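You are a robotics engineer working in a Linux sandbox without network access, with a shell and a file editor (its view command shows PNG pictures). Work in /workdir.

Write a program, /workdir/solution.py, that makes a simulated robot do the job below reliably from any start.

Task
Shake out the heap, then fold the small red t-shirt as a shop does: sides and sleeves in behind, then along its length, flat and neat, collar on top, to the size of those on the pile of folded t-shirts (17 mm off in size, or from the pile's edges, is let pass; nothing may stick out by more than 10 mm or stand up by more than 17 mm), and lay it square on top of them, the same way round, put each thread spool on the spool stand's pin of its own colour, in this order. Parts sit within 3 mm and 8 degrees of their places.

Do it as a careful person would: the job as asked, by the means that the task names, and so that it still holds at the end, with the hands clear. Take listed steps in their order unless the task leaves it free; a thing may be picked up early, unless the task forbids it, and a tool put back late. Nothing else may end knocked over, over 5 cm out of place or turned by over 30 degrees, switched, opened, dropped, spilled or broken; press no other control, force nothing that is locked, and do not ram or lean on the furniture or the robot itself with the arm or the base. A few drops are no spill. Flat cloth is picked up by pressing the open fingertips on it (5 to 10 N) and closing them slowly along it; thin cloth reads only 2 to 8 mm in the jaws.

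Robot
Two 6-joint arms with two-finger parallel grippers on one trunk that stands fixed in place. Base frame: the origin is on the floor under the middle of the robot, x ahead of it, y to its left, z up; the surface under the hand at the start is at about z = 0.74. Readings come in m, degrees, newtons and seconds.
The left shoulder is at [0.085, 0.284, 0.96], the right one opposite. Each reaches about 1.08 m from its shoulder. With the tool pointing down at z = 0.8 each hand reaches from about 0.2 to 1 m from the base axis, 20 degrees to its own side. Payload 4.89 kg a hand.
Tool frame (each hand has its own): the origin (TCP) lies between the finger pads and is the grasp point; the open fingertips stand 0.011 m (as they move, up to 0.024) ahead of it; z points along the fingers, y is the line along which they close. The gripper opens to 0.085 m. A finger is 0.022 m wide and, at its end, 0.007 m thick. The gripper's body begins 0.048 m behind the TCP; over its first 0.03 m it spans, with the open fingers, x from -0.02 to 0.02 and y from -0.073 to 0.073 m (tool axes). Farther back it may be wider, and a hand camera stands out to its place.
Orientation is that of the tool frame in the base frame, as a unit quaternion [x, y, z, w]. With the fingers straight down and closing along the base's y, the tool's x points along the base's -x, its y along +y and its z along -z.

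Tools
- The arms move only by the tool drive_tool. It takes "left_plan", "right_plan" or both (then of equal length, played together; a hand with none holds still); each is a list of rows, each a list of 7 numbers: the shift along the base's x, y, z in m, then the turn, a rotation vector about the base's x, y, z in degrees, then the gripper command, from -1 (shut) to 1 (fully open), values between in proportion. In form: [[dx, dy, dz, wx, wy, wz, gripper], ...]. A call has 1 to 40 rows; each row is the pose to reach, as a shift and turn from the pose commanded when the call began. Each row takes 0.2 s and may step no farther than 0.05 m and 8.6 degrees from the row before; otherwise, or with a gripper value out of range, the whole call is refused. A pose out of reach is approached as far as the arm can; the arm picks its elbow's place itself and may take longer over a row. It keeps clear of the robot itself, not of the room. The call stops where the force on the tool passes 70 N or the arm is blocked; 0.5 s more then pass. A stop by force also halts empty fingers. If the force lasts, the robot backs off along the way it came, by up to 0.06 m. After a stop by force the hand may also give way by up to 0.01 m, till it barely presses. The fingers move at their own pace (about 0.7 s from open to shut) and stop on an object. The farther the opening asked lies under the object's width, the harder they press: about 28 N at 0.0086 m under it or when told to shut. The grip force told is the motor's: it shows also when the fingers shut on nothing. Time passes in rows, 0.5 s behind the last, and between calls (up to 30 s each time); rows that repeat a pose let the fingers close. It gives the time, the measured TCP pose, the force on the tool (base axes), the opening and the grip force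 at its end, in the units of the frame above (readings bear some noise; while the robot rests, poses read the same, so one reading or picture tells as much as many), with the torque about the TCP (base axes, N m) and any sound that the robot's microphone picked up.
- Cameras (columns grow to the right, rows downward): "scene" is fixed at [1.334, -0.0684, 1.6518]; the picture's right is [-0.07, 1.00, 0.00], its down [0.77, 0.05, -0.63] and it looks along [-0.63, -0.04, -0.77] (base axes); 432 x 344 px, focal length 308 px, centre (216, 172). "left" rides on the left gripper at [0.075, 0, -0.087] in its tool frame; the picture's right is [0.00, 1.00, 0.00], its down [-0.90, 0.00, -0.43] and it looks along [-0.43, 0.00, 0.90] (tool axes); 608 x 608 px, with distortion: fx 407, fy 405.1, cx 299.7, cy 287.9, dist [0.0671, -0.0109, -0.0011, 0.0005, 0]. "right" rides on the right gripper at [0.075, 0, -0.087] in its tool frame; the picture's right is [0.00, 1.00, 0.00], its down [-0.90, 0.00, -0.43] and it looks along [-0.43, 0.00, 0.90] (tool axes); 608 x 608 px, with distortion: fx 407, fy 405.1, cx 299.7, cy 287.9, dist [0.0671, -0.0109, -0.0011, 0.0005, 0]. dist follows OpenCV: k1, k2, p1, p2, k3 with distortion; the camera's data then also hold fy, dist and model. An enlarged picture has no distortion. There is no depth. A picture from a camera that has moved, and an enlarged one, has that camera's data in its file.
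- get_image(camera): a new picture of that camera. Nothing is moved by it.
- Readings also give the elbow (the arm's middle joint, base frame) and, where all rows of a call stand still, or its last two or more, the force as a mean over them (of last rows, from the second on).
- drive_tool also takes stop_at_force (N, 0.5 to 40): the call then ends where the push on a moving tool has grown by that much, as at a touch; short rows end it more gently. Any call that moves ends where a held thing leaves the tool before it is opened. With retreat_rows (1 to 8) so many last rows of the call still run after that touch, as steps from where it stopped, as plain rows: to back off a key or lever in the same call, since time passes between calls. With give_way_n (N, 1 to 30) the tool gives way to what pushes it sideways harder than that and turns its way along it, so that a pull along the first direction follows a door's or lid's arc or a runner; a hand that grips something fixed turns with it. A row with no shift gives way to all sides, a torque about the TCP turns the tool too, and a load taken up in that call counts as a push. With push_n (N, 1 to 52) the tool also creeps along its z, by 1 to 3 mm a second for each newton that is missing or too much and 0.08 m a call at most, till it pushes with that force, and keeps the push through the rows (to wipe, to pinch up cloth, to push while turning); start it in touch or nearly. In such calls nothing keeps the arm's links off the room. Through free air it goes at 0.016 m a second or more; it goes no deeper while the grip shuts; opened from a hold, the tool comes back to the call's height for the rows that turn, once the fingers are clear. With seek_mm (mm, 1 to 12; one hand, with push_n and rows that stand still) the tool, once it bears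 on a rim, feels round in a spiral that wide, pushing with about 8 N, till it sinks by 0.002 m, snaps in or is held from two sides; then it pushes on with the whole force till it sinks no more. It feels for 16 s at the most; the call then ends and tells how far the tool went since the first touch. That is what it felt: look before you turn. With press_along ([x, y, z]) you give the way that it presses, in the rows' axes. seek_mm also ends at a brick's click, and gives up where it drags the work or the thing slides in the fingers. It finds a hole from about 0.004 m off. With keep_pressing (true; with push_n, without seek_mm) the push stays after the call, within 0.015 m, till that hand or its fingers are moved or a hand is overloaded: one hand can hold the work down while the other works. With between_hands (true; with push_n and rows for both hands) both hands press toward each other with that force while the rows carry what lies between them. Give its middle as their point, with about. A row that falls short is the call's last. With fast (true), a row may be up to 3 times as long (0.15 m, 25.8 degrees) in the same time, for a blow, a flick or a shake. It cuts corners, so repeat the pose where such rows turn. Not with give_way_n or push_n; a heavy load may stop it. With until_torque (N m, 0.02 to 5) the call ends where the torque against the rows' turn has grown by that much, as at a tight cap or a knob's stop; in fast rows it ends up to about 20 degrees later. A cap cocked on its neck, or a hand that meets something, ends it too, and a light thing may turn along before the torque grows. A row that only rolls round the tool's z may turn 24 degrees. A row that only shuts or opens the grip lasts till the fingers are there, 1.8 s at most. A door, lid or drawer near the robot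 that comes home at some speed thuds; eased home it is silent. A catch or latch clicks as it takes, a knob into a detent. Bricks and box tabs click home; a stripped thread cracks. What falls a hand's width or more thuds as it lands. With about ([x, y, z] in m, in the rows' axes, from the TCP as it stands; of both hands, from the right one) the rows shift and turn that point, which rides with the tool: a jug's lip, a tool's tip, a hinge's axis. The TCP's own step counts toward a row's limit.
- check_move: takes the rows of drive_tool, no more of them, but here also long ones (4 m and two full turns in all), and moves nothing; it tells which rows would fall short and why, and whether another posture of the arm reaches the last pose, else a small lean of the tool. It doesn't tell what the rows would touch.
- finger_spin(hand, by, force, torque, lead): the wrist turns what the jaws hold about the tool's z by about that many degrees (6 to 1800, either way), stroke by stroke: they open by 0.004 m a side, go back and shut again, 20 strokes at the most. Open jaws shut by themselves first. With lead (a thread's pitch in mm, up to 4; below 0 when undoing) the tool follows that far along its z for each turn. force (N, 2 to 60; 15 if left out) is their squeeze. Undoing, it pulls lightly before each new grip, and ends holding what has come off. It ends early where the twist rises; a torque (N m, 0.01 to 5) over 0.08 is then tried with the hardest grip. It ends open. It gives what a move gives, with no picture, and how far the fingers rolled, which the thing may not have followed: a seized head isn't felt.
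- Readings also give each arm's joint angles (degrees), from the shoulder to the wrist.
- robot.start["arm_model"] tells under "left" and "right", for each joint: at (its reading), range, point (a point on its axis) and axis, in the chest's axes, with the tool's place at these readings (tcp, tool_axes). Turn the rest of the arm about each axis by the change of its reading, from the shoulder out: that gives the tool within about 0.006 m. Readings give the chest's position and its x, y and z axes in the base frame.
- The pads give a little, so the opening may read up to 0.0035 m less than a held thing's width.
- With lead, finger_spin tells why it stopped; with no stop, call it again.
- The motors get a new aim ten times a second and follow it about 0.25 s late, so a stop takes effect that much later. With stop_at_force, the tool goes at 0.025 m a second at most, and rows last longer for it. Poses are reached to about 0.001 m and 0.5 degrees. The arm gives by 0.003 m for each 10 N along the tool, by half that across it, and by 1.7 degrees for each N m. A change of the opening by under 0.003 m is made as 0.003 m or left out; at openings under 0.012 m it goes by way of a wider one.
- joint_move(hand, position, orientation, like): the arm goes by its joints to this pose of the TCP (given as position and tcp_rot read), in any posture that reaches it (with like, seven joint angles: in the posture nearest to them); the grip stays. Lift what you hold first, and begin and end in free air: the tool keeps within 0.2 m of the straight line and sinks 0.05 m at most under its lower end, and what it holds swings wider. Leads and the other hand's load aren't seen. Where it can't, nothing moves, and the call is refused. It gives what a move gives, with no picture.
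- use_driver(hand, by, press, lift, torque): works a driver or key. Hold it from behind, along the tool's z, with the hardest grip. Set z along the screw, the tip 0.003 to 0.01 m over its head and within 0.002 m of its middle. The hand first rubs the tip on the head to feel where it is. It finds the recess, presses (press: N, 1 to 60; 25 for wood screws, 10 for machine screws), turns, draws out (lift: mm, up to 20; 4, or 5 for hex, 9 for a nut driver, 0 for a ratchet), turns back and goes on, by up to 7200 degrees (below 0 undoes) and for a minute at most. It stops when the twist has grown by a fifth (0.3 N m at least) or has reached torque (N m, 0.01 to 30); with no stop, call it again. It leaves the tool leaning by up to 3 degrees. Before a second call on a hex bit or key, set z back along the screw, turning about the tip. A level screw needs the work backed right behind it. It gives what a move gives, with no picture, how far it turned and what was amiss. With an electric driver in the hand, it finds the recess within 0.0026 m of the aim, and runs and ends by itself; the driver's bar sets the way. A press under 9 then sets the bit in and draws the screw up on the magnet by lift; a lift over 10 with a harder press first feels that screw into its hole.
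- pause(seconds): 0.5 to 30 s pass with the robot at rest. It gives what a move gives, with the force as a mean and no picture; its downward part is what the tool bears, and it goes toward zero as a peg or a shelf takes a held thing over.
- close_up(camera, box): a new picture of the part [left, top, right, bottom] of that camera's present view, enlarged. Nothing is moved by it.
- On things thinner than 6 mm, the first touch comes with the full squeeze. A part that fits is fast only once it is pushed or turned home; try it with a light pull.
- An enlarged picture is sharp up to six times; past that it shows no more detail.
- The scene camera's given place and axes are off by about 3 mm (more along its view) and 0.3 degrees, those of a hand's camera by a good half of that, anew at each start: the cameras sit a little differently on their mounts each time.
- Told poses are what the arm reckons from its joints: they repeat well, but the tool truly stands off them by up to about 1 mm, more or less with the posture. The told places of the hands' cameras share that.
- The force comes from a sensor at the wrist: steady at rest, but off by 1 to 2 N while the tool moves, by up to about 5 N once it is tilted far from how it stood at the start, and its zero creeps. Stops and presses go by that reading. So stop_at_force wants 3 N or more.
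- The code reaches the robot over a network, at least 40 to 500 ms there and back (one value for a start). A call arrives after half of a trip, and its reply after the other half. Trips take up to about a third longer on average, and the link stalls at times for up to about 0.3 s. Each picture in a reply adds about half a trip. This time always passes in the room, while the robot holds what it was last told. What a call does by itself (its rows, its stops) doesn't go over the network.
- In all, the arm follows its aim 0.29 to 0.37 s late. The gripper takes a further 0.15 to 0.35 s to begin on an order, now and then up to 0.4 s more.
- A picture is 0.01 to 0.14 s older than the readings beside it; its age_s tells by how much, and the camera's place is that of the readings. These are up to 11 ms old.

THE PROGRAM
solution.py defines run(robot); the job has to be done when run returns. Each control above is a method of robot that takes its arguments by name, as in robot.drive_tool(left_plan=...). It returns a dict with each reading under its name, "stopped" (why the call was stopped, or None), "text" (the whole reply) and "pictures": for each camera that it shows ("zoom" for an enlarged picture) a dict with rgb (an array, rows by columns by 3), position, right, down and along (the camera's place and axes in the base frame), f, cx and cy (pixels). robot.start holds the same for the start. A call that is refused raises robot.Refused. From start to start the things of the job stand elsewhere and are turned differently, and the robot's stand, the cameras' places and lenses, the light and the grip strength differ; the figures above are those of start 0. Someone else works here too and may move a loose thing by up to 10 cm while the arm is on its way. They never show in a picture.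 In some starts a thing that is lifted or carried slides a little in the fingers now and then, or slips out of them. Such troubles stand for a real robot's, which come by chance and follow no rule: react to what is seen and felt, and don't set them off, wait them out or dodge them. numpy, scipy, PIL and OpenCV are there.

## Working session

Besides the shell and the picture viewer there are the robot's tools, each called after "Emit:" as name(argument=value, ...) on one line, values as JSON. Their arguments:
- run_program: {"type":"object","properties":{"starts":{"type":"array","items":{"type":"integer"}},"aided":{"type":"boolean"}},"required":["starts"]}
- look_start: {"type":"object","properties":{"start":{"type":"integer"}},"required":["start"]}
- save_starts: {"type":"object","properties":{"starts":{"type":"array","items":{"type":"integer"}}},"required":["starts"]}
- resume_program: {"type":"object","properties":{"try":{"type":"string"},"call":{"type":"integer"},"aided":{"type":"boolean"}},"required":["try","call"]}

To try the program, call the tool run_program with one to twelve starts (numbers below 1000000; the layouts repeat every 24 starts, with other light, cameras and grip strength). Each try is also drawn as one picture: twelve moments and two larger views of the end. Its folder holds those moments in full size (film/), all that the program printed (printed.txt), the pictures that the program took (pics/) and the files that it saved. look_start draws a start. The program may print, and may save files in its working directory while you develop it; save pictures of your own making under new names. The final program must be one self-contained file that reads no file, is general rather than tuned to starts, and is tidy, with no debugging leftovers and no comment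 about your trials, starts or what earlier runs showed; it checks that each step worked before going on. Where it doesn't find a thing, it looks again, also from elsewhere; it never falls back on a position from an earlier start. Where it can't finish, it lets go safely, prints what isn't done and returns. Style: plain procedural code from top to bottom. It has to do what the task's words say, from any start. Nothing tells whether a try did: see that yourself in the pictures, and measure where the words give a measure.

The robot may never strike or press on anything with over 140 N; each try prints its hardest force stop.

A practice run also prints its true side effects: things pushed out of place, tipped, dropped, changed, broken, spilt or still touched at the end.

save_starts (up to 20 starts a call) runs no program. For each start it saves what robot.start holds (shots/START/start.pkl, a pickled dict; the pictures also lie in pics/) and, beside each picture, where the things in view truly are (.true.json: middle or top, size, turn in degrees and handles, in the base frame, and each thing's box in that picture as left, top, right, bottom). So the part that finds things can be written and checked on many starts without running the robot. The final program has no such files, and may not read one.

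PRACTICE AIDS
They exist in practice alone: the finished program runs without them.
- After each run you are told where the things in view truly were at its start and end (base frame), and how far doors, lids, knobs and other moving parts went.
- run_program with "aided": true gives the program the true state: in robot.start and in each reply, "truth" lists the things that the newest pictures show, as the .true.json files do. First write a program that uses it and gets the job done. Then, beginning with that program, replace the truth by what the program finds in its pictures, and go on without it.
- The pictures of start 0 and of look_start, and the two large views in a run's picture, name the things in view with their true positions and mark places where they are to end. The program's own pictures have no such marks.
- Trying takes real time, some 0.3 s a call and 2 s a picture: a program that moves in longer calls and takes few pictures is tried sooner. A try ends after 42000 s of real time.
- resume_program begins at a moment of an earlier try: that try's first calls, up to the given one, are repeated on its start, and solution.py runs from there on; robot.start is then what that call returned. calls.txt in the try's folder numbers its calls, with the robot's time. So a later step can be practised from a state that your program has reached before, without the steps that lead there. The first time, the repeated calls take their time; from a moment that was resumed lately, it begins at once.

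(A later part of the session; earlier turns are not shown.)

```bash
cd /workdir; cat dev/p1.py; cat dev/p5.py; cat dev/harness.py
```

```text
# ---------------------------------------------------------------- the table and what is on it

def find_table():
    """Outline of the table top, and rough places of the heap and the pile, from the scene camera."""
    view = top_view(picture("scene"), (0.75, 0.0), np.array([0.65, 1.1]), TABLE, 0.004, hand=False)
    top = largest(table_mask(view), view, 0.012)
    if area(top, view) < 0.2:
        return None
    rows, columns = (np.flatnonzero(top.sum(axis) > share * top.sum(axis).max()) for axis, share in ((1, 0.3), (0, 0.25)))
    low, high = view["xy"][rows[0], columns[0]], view["xy"][rows[-1], columns[-1]]
    on_table = np.all((view["xy"] > low) & (view["xy"] < high), -1)
    heap = largest(red_mask(view) & on_table, view, 0.016)
    pile = largest(yellow_mask(view) & on_table, view, 0.03)
    if area(heap, view) < 0.004 or area(pile, view) < 0.015:
        return None
    eye = view["pic"]["position"]
    lowered = lambda xy, height: xy + (eye[:2] - xy) * height / (eye[2] - TABLE)
    return {"low": low, "high": high, "heap": lowered(view["xy"][heap].mean(0), 0.04),
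            "pile": lowered(view["xy"][pile].mean(0), 0.04)}


def straight(points):
    """Middle and direction of the line that most of the points lie on."""
    vx, vy, x, y = cv2.fitLine(points.astype(np.float32), cv2.DIST_L1, 0, 1e-4, 1e-4).ravel()
    return np.array([x, y], float), np.array([vx, vy], float)


def left_of(u):
    return np.array([-u[1], u[0]])


def block(edge, u):
    """The box round the outline of a folded shirt whose long sides run roughly along u."""
    for _ in range(3):
        a, b = edge @ u, edge @ left_of(u)
        flank = np.abs(a - (a.max() + a.min()) / 2) < 0.33 * np.ptp(a)
        ways = [straight(edge[flank & (side * (b - b[flank].mean()) > 0)])[1] for side in (1, -1)]
        u = unit(sum(way * np.sign(way @ u) for way in ways))
    axes = np.array([u, left_of(u)])
    low, high = (edge @ axes.T).min(0), (edge @ axes.T).max(0)
    return {"centre": (low + high) / 2 @ axes, "u": u, "v": left_of(u), "length": high[0] - low[0], "width": high[1] - low[1]}


def see_pile(pic, centre):
    """The box round the pile's top shirt, with u pointing to its collar, or None."""
    view = top_view(pic, centre, 0.24, PILE - 0.007)
    mask = largest(yellow_mask(view), view, 0.006)
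    if area(mask, view) < 0.02:
        return None
    edge = outline(mask, view)
    _, size, turn = cv2.minAreaRect(edge.astype(np.float32))
    pile = block(edge, along(turn + 90 * (size[1] > size[0])))
    middle = edge[np.abs((edge - pile["centre"]) @ pile["v"]) < 0.01]
    if ((middle.max(0) + middle.min(0)) / 2 - pile["centre"]) @ pile["u"] > 0:  # the neck's notch shortens its end
        pile["u"], pile["v"] = -pile["u"], -pile["v"]
    return pile


def see_lane(pic, centre):
    """The table's near edge (x) and the free lane between the things to the right and left (y), or None."""
    view = top_view(pic, centre, np.array([0.3, 0.45]), TABLE, 0.002)
    ground = largest(table_mask(view), view, 0.004)
    if area(ground, view) < 0.08:
        return None
    x, y = view["xy"][..., 0], view["xy"][..., 1]
    near = np.median([x[column, 0].min() for column in ground.T if column.sum() > 100]) - 0.008
    things = ~table_mask(view) & view["seen"] & (x > near + 0.025) & (x < near + 0.42)
    things = y[cv2.morphologyEx(things.astype(np.uint8), cv2.MORPH_OPEN, disc(2)) > 0]
    bounds = np.sort([centre[1] - 0.35, centre[1] + 0.35, *things[np.abs(things - centre[1]) < 0.35]])
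    widest = np.diff(bounds).argmax()
    return near, bounds[widest], bounds[widest + 1] - 0.008


def survey():
    """Find the table, the heap, the pile and the free lane beside it, where the shirt is to be folded."""
    room = find_table()
    if room is None:
        move({hand: pose((0.4, 0.5 * SIDE[hand]), 1.15) for hand in HANDS})
        room = find_table()
    if room is None:
        raise Stuck("the table with the heap and the pile is not to be seen")
    centre = np.array([room["low"][0] + 0.16, room["pile"][1] + 0.37])
    room["rest"] = {"left": pose((0.45, max(centre[1] + 0.42, 0.25)), 1.05), "right": pose((0.45, min(room["pile"][1], -0.35)), 1.1)}
    move({"left": room["rest"]["left"]})
    lane = see_lane(look("right", centre, 0.56), centre) or see_lane(look("right", centre + [0.05, 0], 0.5), centre)
    if lane is None or lane[2] - lane[1] < 0.36:
        raise Stuck("there is no free place on the table to fold the shirt")
    room["near"], room["right"], room["left"] = lane
    room["collar"] = np.array([max(room["near"] + 0.025, 0.345), min((lane[1] + lane[2]) / 2, lane[2] - 0.25)])
    calibrate("right", room["pile"], 0.46, lambda pic: (see_pile(pic, room["pile"]) or {}).get("centre"))
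    look_at_pile(room)
    return room


def look_at_pile(room):
    for height in (0.44, 0.52, 0.56):
        pile = see_pile(look("right", room["pile"], height), room["pile"])
        if pile:
            settled = np.linalg.norm(pile["centre"] - room["pile"]) < 0.04
            room["pile"], room["stack"] = pile["centre"], pile
            if settled:
                return
    raise Stuck("the pile of folded shirts is not to be seen")


def see_shirt(pic, centre, room, z):
    """The red shirt's patch and outline on the level plane at z, or None."""
    view = top_view(pic, centre, 0.36, z)
    x, y = view["xy"][..., 0], view["xy"][..., 1]
    on_table = (x > room["near"] - 0.002) & (x < room["near"] + 0.69) & (y > room["low"][1] - 0.02)
    red = red_mask(view)
    mask = largest(red & on_table, view, 0.002)
    if area(mask, view) < 0.008:
        return None
    view.update(mask=mask, edge=outline(mask, view), points=view["xy"][mask], area=area(mask, view))
    view["whole"] = not (cv2.dilate(mask.astype(np.uint8), disc(4)).astype(bool) & ~view["seen"]).any()
    view["print"] = see_print(view, largest(mask & ~red, view, 0.002))
    return view


def see_print(view, patch):
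    """The way from the print to the hem (its yellow band lies nearest to that), or None if it doesn't show."""
    band = patch & yellow_mask(view)
    if area(patch, view) < 0.003 or area(band, view) < 0.001:
        return None
    points = view["xy"][patch]
    across = np.linalg.eigh(np.cov(points.T))[1][:, 0]
    return across * np.sign(across @ (view["xy"][band].mean(0) - points.mean(0)))


def look_at_shirt(room, centre, height=0.56, z=TABLE + 0.003):
    """The shirt from above; where it isn't seen whole, from a better place."""
    shirt, centre = None, np.asarray(centre, float)
    for elsewhere in (room["collar"] + [0.25, 0], room["heap"], room["pile"], centre):
        move({"left": room["rest"]["left"], "right": viewing("right", centre, height)})
        seen = see_shirt(picture("right"), centre, room, z)
        if seen and (seen["whole"] or shirt):
            return seen
        shirt = seen or shirt
        centre = (seen["edge"].min(0) + seen["edge"].max(0)) / 2 - [0.03, 0] if seen else elsewhere
        height = 0.56
    if shirt is None:
        raise Stuck("the red shirt is not to be seen")
    return shirt


def corner(shirt, way):
    return shirt["edge"][(shirt["edge"] @ way).argmax()]


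def far_tips(shirt):
    """Two tips that lie far apart, by hand. Of rivals for the right hand, the one farther ahead is taken."""
    hull = cv2.convexHull(shirt["edge"].astype(np.float32))[:, 0].astype(float)
    gaps = np.linalg.norm(hull[:, None] - hull[None], axis=-1)
    left = max(np.unravel_index(gaps.argmax(), gaps.shape), key=lambda k: hull[k, 1])
    return {"left": hull[left], "right": hull[(gaps[left] + 0.5 * hull[:, 0]).argmax()]}


def inside(shirt, tip, depth=0.014):
    """The point to grip a tip by."""
    near = shirt["points"][np.linalg.norm(shirt["points"] - tip, axis=1) < 0.04]
    return tip + depth * unit(near.mean(0) - tip)


def measure(shirt):
    """Axes (u towards the hem, v to the left) and landmarks of a shirt that lies with its collar nearest."""
    edge, u = shirt["edge"], np.array([1.0, 0.0])
    for _ in range(3):
        a, b = edge @ u, edge @ left_of(u)
        body = (a > a.max() - 0.45 * np.ptp(a)) & (a < a.max() - 0.12 * np.ptp(a))
        sides = {hand: straight(edge[body & (SIDE[hand] * (b - b[body].mean()) > 0)]) for hand in HANDS}
        u = unit(sum(way * np.sign(way @ u) for _, way in sides.values()))
    v, a = left_of(u), edge @ u
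    middle = (sides["left"][0] + sides["right"][0]) / 2
    upper = edge[a < a.min() + 0.5 * np.ptp(a)]
    hem = {hand: edge[(edge @ (u + SIDE[hand] * v)).argmax()] for hand in HANDS}
    end = edge[(a > a.max() - 0.05) & (edge @ v < hem["left"] @ v - 0.02) & (edge @ v > hem["right"] @ v + 0.02)]
    across = straight(end)[1] if len(end) > 40 else v
    return {"u": u, "v": v, "across": across * np.sign(across @ v), "collar": middle + u * (a.min() - middle @ u),
            "length": np.ptp(a), "width": (sides["left"][0] - sides["right"][0]) @ v, "hem": hem,
            "cuff": {hand: upper[(upper @ (SIDE[hand] * v - 0.2 * u)).argmax()] for hand in HANDS}}


def side_point(shirt, shape, side, distance):
    """The point of the left (1) or right (-1) edge at this distance from the collar."""
    edge = shirt["edge"][np.abs((shirt["edge"] - shape["collar"]) @ shape["u"] - distance) < 0.004]
    return edge[(side * edge @ shape["v"]).argmax()]


# ---------------------------------------------------------------- the job

def run(the_robot):
    global robot
    robot = the_robot
    robot = Spy(robot)
    for memory in (aim, base, camera_shift):
        memory.clear()
    note(robot.start)
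    for hand in HANDS:
        aim[hand] = measured(hand)
        base[hand] = np.array(reading["chest position"]) + [0.06, 0.42 * SIDE[hand], 0]
    to_do, room = ["the red shirt folded on the pile", "the spools on their pins"], None
    try:
        room = survey()
        log("room", room)
        do_shirt(room)
        to_do.pop(0)
        move(room["rest"])
        put_spools(room)
        print("Done.")
    except (Stuck, robot.Refused) as why:
        print("Not done: %s (%s)." % (", ".join(to_do), why))
        if room:
            set_down(room)


# ======================= development harness
import time as _time
V = {}
_B = {(705,290,994):0,(605,190,898):1,(505,390,798):2,(755,340,1033):3,(605,240,877):4,(505,390,797):5,(655,240,943):6,(505,290,772):7,(705,290,1026):8,(555,140,846):9,(605,340,926):10,(705,340,1000):11,(655,240,983):12,(655,390,929):13,(605,290,919):14,(705,290,1020):15,(705,290,1001):16,(505,390,778):17,(655,240,974):18,(655,240,946):19,(455,40,741):20,(655,340,980):21,(655,340,971):22,(505,390,815):23}


_COR = {0: [-0.345, 0.155], 1: [-0.405, 0.055], 2: [-0.245, 0.305], 3: [-0.275, 0.195], 4: [-0.375, 0.115], 5: [-0.215, 0.245], 6: [-0.345, 0.115], 7: [-0.315, 0.145], 8: [-0.285, 0.145], 9: [-0.455, -0.005], 10: [-0.245, 0.195], 11: [-0.305, 0.205], 12: [-0.385, 0.105], 13: [-0.165, 0.305], 14: [-0.345, 0.155], 15: [-0.325, 0.155], 16: [-0.295, 0.155], 17: [-0.245, 0.255], 18: [-0.365, 0.155], 19: [-0.365, 0.115], 20: [-0.555, -0.085], 21: [-0.285, 0.205], 22: [-0.285, 0.255], 23: [-0.205, 0.245]}


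def log(*words):
    with open("log.txt", "a") as f:
        print(*words, file=f)


class Spy:
    def __init__(s, r):
        s.r, s.start, s.Refused, s.n, s.truth = r, r.start, r.Refused, 0, r.start.get("truth")

    def __getattr__(s, name):
        def call(**kw):
            t0 = _time.time()
            out = getattr(s.r, name)(**kw)
            s.n += 1
            msg = "#%d %s t=%s real=%.0f" % (s.n, name, out.get("time_s"), _time.time() - t0)
            if name == "drive_tool":
                msg += " rows=%d" % len(kw.get("left_plan") or kw.get("right_plan"))
                for h in HANDS:
                    if h + "_plan" in kw:
                        msg += " %s%s w=%.4f F=%s" % (h[0], out[h + "_position"], out[h + "_width"], out[h + "_contact_force"])
                extra = [l for l in out["text"].split("\n") if not l.startswith(("left_", "right_", "chest", "time_s", "left joints", "right joints"))]
                msg += " " + " ".join(extra)[:300]
            else:
                msg += " " + str(kw)[:80]
                if name not in ("get_image", "close_up"):
                    msg += " -> " + " ".join(l for l in out["text"].split("\n") if not l.startswith(("left_", "right_", "chest", "time_s")))[:600] + " keys " + str(list(out) if name == "check_move" else "")
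            if name == "get_image" and out.get("truth"):
                s.truth = out["truth"]
                for x in out["truth"]:
                    if "red t-" in x["name"]:
                        msg += "\n   TRUTH own %s neck %s open %s top %s corners %s" % (x["own_corners"], x["neck"], x["lies_open"], x["top_z"], x["corners"])
            log(msg)
            return out
        return call


def layout(r):
    t = r.start.get("truth")
    if not t:
        return None
    try:
        b = [x for x in t if "board" in x["name"]][0]["centre"]
        c = [x for x in t if "red t-" in x["name"]][0]["centre"]
    except IndexError:
        return None
    return _B.get((round(b[0] * 1000), round(b[1] * 1000), round(c[0] * 1000)))


def true_shirt():
    return [x for x in robot.truth if "red t-" in x["name"]][0]


def peek(tag, centre, half=0.3):
    pic = robot.start["pictures"]["scene"]
    c = np.array(centre, float)
    uv = project(pic, c)
    r = half * pic["f"] / ((c - pic["position"]) @ pic["along"])
    box = [max(0, uv[0] - r), max(0, uv[1] - 0.8 * r), min(432, uv[0] + r), min(344, uv[1] + 0.8 * r)]
    try:
        z = robot.close_up(camera="scene", box=[int(b) for b in box])["pictures"]["zoom"]
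        cv2.imwrite("k_%s.png" % tag, z["rgb"][..., ::-1])
    except robot.Refused as e:
        log("peek refused", e)


def count(tag):
    V["n"] = V.get("n", 0) + 1
    return "s%02d%s" % (V["n"], tag)


def keep(tag, view, marks=()):
    im = view["rgb"].copy()
    im[~view["seen"]] //= 2
    for m in marks:
        q = (np.asarray(m[:2]) - view["origin"]) / view["res"]
        cv2.circle(im, (int(q[1]), int(q[0])), 4, (0, 0, 255), 1)
    cv2.imwrite("k_%s.png" % tag, im[..., ::-1])


def setup(r):
    global robot
    robot = Spy(r)
    note(r.start)
    for hand in HANDS:
        aim[hand] = measured(hand)
        if aim[hand][6] < 0.013:
            aim[hand][6] = 0.0
        base[hand] = np.array(r.start["chest position"]) + np.array([0.06, 0.42 * SIDE[hand], 0])


def report(room, shirt, stack):
    pile = room["stack"]
    d = stack["centre"] - pile["centre"]
    log("RESULT off", np.round([d @ pile["u"] * 1000, d @ pile["v"] * 1000, wrap(bearing(stack["u"]) - bearing(pile["u"]))], 1), "size", np.round([stack["length"] * 1000, stack["width"] * 1000]),
        "over", [round(((stack["edge"] @ w).max() - r) * 1000) for w, r in edges_of(pile)], "creases", round(stack["creases"] * 1e6), "print", round(stack["print"], 4))
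    if robot.truth:
        t = true_shirt()
        f = lambda p: (int(round((np.array(p[:2]) - pile["centre"]) @ pile["u"] * 1000)), int(round((np.array(p[:2]) - pile["centre"]) @ pile["v"] * 1000)))
        log("TRUE top", round((t["top_z"] - PILE) * 1000), "neck", f(t["neck"]), "corners", sorted(f(c) for c in t["corners"]), "hem", [f(c) for c in t["own_corners"][:2]])
    v = top_view(shirt["pic"], pile["centre"], 0.17, PILE + 0.014, 0.0008)
    R = pile["centre"] + np.array([[a * pile["length"] / 2, b * pile["width"] / 2] for a, b in ((1, 1), (1, -1), (-1, -1), (-1, 1))]) @ np.array([pile["u"], pile["v"]])
    v["rgb"] = v["rgb"].copy()
    cv2.polylines(v["rgb"], [((R - v["origin"]) / v["res"])[:, ::-1].astype(np.int32)], True, (0, 0, 255))
    keep(count("stack"), v)
    keep("Zlast", v)
```

```bash
cd /workdir; ls runs | tail -30; ls runs/021_start19 | head -80; cat dev/grid.py; cat dev/full.sh dev/var.sh dev/mk.sh; ls dev
```

```text
013_start1
013_start10
013_start13
013_start2
013_start20
013_start3
013_start4
013_start5
013_start7
013_start8
013_start9
014_start2
015_start5
016_start10
017_start2
018_start5
019_start2
020_start5
021_start11
021_start12
021_start14
021_start15
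021_start16
021_start17
021_start18
021_start19
021_start21
021_start22
021_start23
021_start6
calls.txt
film
film.png
k_7spots1.png
k_8one.png
k_s01shake.png
k_s02hem.png
k_s03flat.png
k_s04freed.png
k_s05freed.png
k_s06freed.png
k_s07shake.png
k_s08shake.png
k_s09shake.png
k_s10shake.png
k_s11hem.png
k_s12shake.png
k_s13hem.png
k_s14shake.png
k_s15shake.png
k_s16hem.png
k_s17shake.png
k_s18hem.png
k_s19shake.png
k_s20hem.png
k_s21shake.png
k_s22hem.png
k_s23shake.png
k_s24hem.png
k_s25shake.png
k_s26hem.png
k_s27shake.png
k_s28hem.png
k_s29shake.png
k_s30notflat.png
log.txt
pics
printed.txt
solution.py
import sys,glob,cv2,numpy as np,re
# grid.py run tag cols size [crop]
run,tags,cols,size=sys.argv[1],sys.argv[2].split(','),int(sys.argv[3]),int(sys.argv[4])
crop=float(sys.argv[5]) if len(sys.argv)>5 else 1
only=sys.argv[6].split(',') if len(sys.argv)>6 else None
ims=[]
for d in sorted([x for r in run.split(',') for x in glob.glob(f'runs/{r}_*')],key=lambda d:(int(re.findall(r'\d+',d)[-1]),d)):
    s=re.findall(r'\d+',d)[-1]
    if only and s not in only: continue
    for t in tags:
        fs=sorted(glob.glob(f'{d}/k_{t}.png')) or [None]
        for f in fs:
            c=np.zeros((size,size,3),np.uint8); hh=1
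            if f:
                im=cv2.imread(f); h,w=im.shape[:2]
                if h==w and crop<1: m=int(h*(1-crop)/2); im=im[m:h-m,m:w-m]; h,w=im.shape[:2]
                k=size/max(h,w); im=cv2.resize(im,(int(w*k),int(h*k)),interpolation=cv2.INTER_AREA); c[:im.shape[0],:im.shape[1]]=im; hh=im.shape[0]
            cv2.putText(c,s+' '+(f.split('k_')[-1][:-4] if f else t),(3,15),0,0.5,(0,255,255),1); ims.append((c,hh))
while len(ims)%cols: ims.append((np.zeros((size,size,3),np.uint8),1))
cv2.imwrite('view/m.png',np.vstack([np.hstack([x[0][:max(y[1] for y in ims[i:i+cols])] for x in ims[i:i+cols]]) for i in range(0,len(ims),cols)]))
cd /workdir; (cat dev/p0.py dev/p1.py dev/p2.py dev/p3.py dev/p4.py dev/p5.py dev/harness.py; echo "_PILE = $(cat dev/piles.json)"; [ -n "$1" ] && cat dev/$1.py) > solution.py; python3 -m pyflakes solution.py 2>/dev/null || python3 -c "import ast;ast.parse(open('solution.py').read())"
cd /workdir; (cat dev/$1_body.py; echo; echo "VARIANT = dict($2)") > dev/$1.py; sh dev/mk.sh $1; python3 -c "import ast;ast.parse(open('solution.py').read())"
cd /workdir; (cat dev/p0.py dev/p1.py dev/p2.py dev/p3.py dev/p4.py dev/harness.py; echo "_PILE = $(cat dev/piles.json)"; cat dev/$1.py) > solution.py
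base.py
cam.py
e1.py
e10.py
e11.py
e11_body.py
e2.py
e3.py
e4.py
e5.py
e6.py
e7.py
e8.py
e9.py
endstate.py
fake.py
fake2.py
full.sh
grid.py
harness.py
helpers.py
mk.sh
mont.py
old2_p1.py
old2_p2.py
old3_p1.py
old3_p2.py
old_p1.py
old_p2.py
p0.py
p1.py
p2.py
p3.py
p4.py
p5.py
piles.json
res.sh
rooms.txt
sheet.py
stages.py
sum.sh
t1.py
t10.py
t11.py
t12.py
t13.py
t14.py
t2.py
t3.py
t4.py
t5.py
t6.py
t7.py
t8.py
t9.py
var.sh
```

```bash
cd /workdir; python3 dev/grid.py 021 "s0[1-6]*,7spots1,8one" 4 400 1 19; grep -v "^#" runs/021_start19/log.txt | grep -v TRUTH | cut -c1-220 | head -50
```

```text
room {'low': array([ 0.428, -0.692]), 'high': array([1.104, 0.48 ]), 'heap': array([ 0.94783952, -0.4434447 ]), 'pile': array([ 0.61430474, -0.46943345]), 'rest': {'left': array([0.45      , 0.32612153, 1.05      , 0.   
       0.        , 0.085     ]), 'right': array([ 0.45      , -0.46387847,  1.1       ,  0.        ,  0.        ,
        0.        ,  0.085     ])}, 'near': np.float64(0.42999999999999994), 'right': np.float64(-0.3778784734728017), 'left': np.float64(0.10812152652719831), 'collar': array([ 0.455     , -0.14187847]), 'stack': {'cent
held {'right': (0.0024, 3.9)}
held {'left': (0.0036, 1.2), 'right': (0.002, 0.5)}
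stretched 0.45799999999999996
hem width 0.321224220755534 area 0.09857099999999999 print None
held {'left': (0.0044, 3.2), 'right': (0.004, 3.7)}
flat? [0.143 0.442 0.325 5.547 2.929 0.246 0.199]
held {'left': (0.0027, 3.6), 'right': (0.0024, 5.5)}
flat? [0.147 0.439 0.327 5.818 3.513 0.248 0.21 ]
held {'left': (0.0024, 3.3), 'right': (0.0024, 2.6)}
flat? [0.145 0.435 0.326 5.662 5.013 0.247 0.214]
held {'left': (0.0024, 3.4), 'right': (0.0027, 2.9)}
flat? [0.145 0.422 0.327 5.153 5.332 0.247 0.212]
shape left [0.4217 0.3268 5.1534 5.3319 0.1449] collar [-0.034 -0.038] cuff {'left': [0.083, 0.247], 'right': [0.138, -0.212]}
held {'right': (0.0024, 2.9)}
held {'left': (0.0024, 3.2)}
strip? [0.4275 0.2387 0.2531 0.1041]
shift 0.10849999999999999 0.1315
held {'left': (0.0044, 4.4), 'right': (0.0032, 3.7)}
strip? [0.4104 0.2433 0.2531 0.1042]
SPOILED a side of the shirt is folded badly
held {'left': (0.0027, 2.9), 'right': (0.0027, 1.1)}
stretched 0.22892342877886704
held {'left': (0.0016, 9.1), 'right': (0.0024, 2.2)}
stretched 0.3702650348738383
SPOILED in spread the shirt slipped out of the fingers
held {'right': (0.0027, 2.3)}
held {'left': (0.004, 2.6), 'right': (0.0048, 0.4)}
stretched 0.45799999999999996
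held {'left': (0.002, 3.9), 'right': (0.0027, 5.4)}
stretched 0.3238698261185996
hem width 0.3263816784073519 area 0.09772299999999999 print None
held {'left': (0.002, 7.2), 'right': (0.0024, 5.7)}
held {'left': (0.0027, 3.6), 'right': (0.0024, 1.4)}
stretched 0.39659999999999995
hem width 0.326553211590393 area 0.112868 print None
held {'left': (0.002, 4.5), 'right': (0.0027, 2.6)}
held {'left': (0.0024, 3.3), 'right': (0.006, 0.7)}
stretched 0.3711
held {'left': (0.0024, 3.4), 'right': (0.0044, 0.8)}
stretched 0.4202
hem width 0.3181147591671911 area 0.118293 print [0.23611597 0.97172488]
held {'left': (0.002, 4.6), 'right': (0.0024, 5.7)}
held {'left': (0.0027, 0.6), 'right': (0.0032, 0.9)}
stretched 0.2913308651863682
hem width 0.31200641019056 area 0.102112 print [-0.99871049 -0.05076775]
held {'left': (0.004, 2.6), 'right': (0.004, 1.6)}
held {'left': (0.0024, 0.2), 'right': (0.0027, 0.6)}
```

View /workdir/view/m.png

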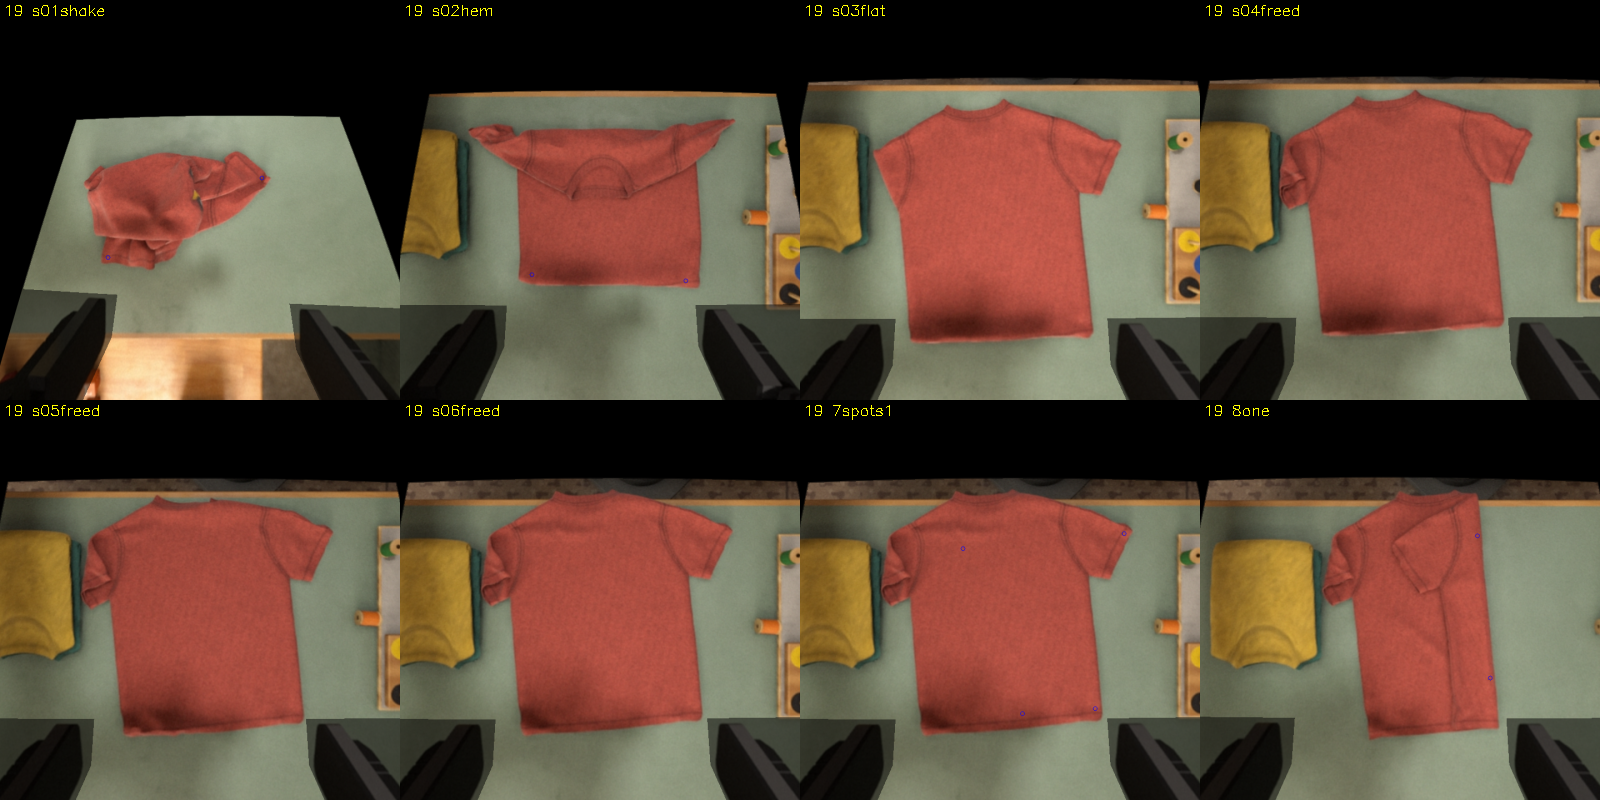

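```bash
cd /workdir; python3 dev/grid.py 021 "s0[7-9]*,s[1-3]*" 6 300 1 19; cp view/m.png view/m19.png; python3 dev/grid.py 021 "s0[5-9]*,s[1-3]*" 7 280 1 23; cp view/m.png view/m23.png
```

```text
(no output)
```

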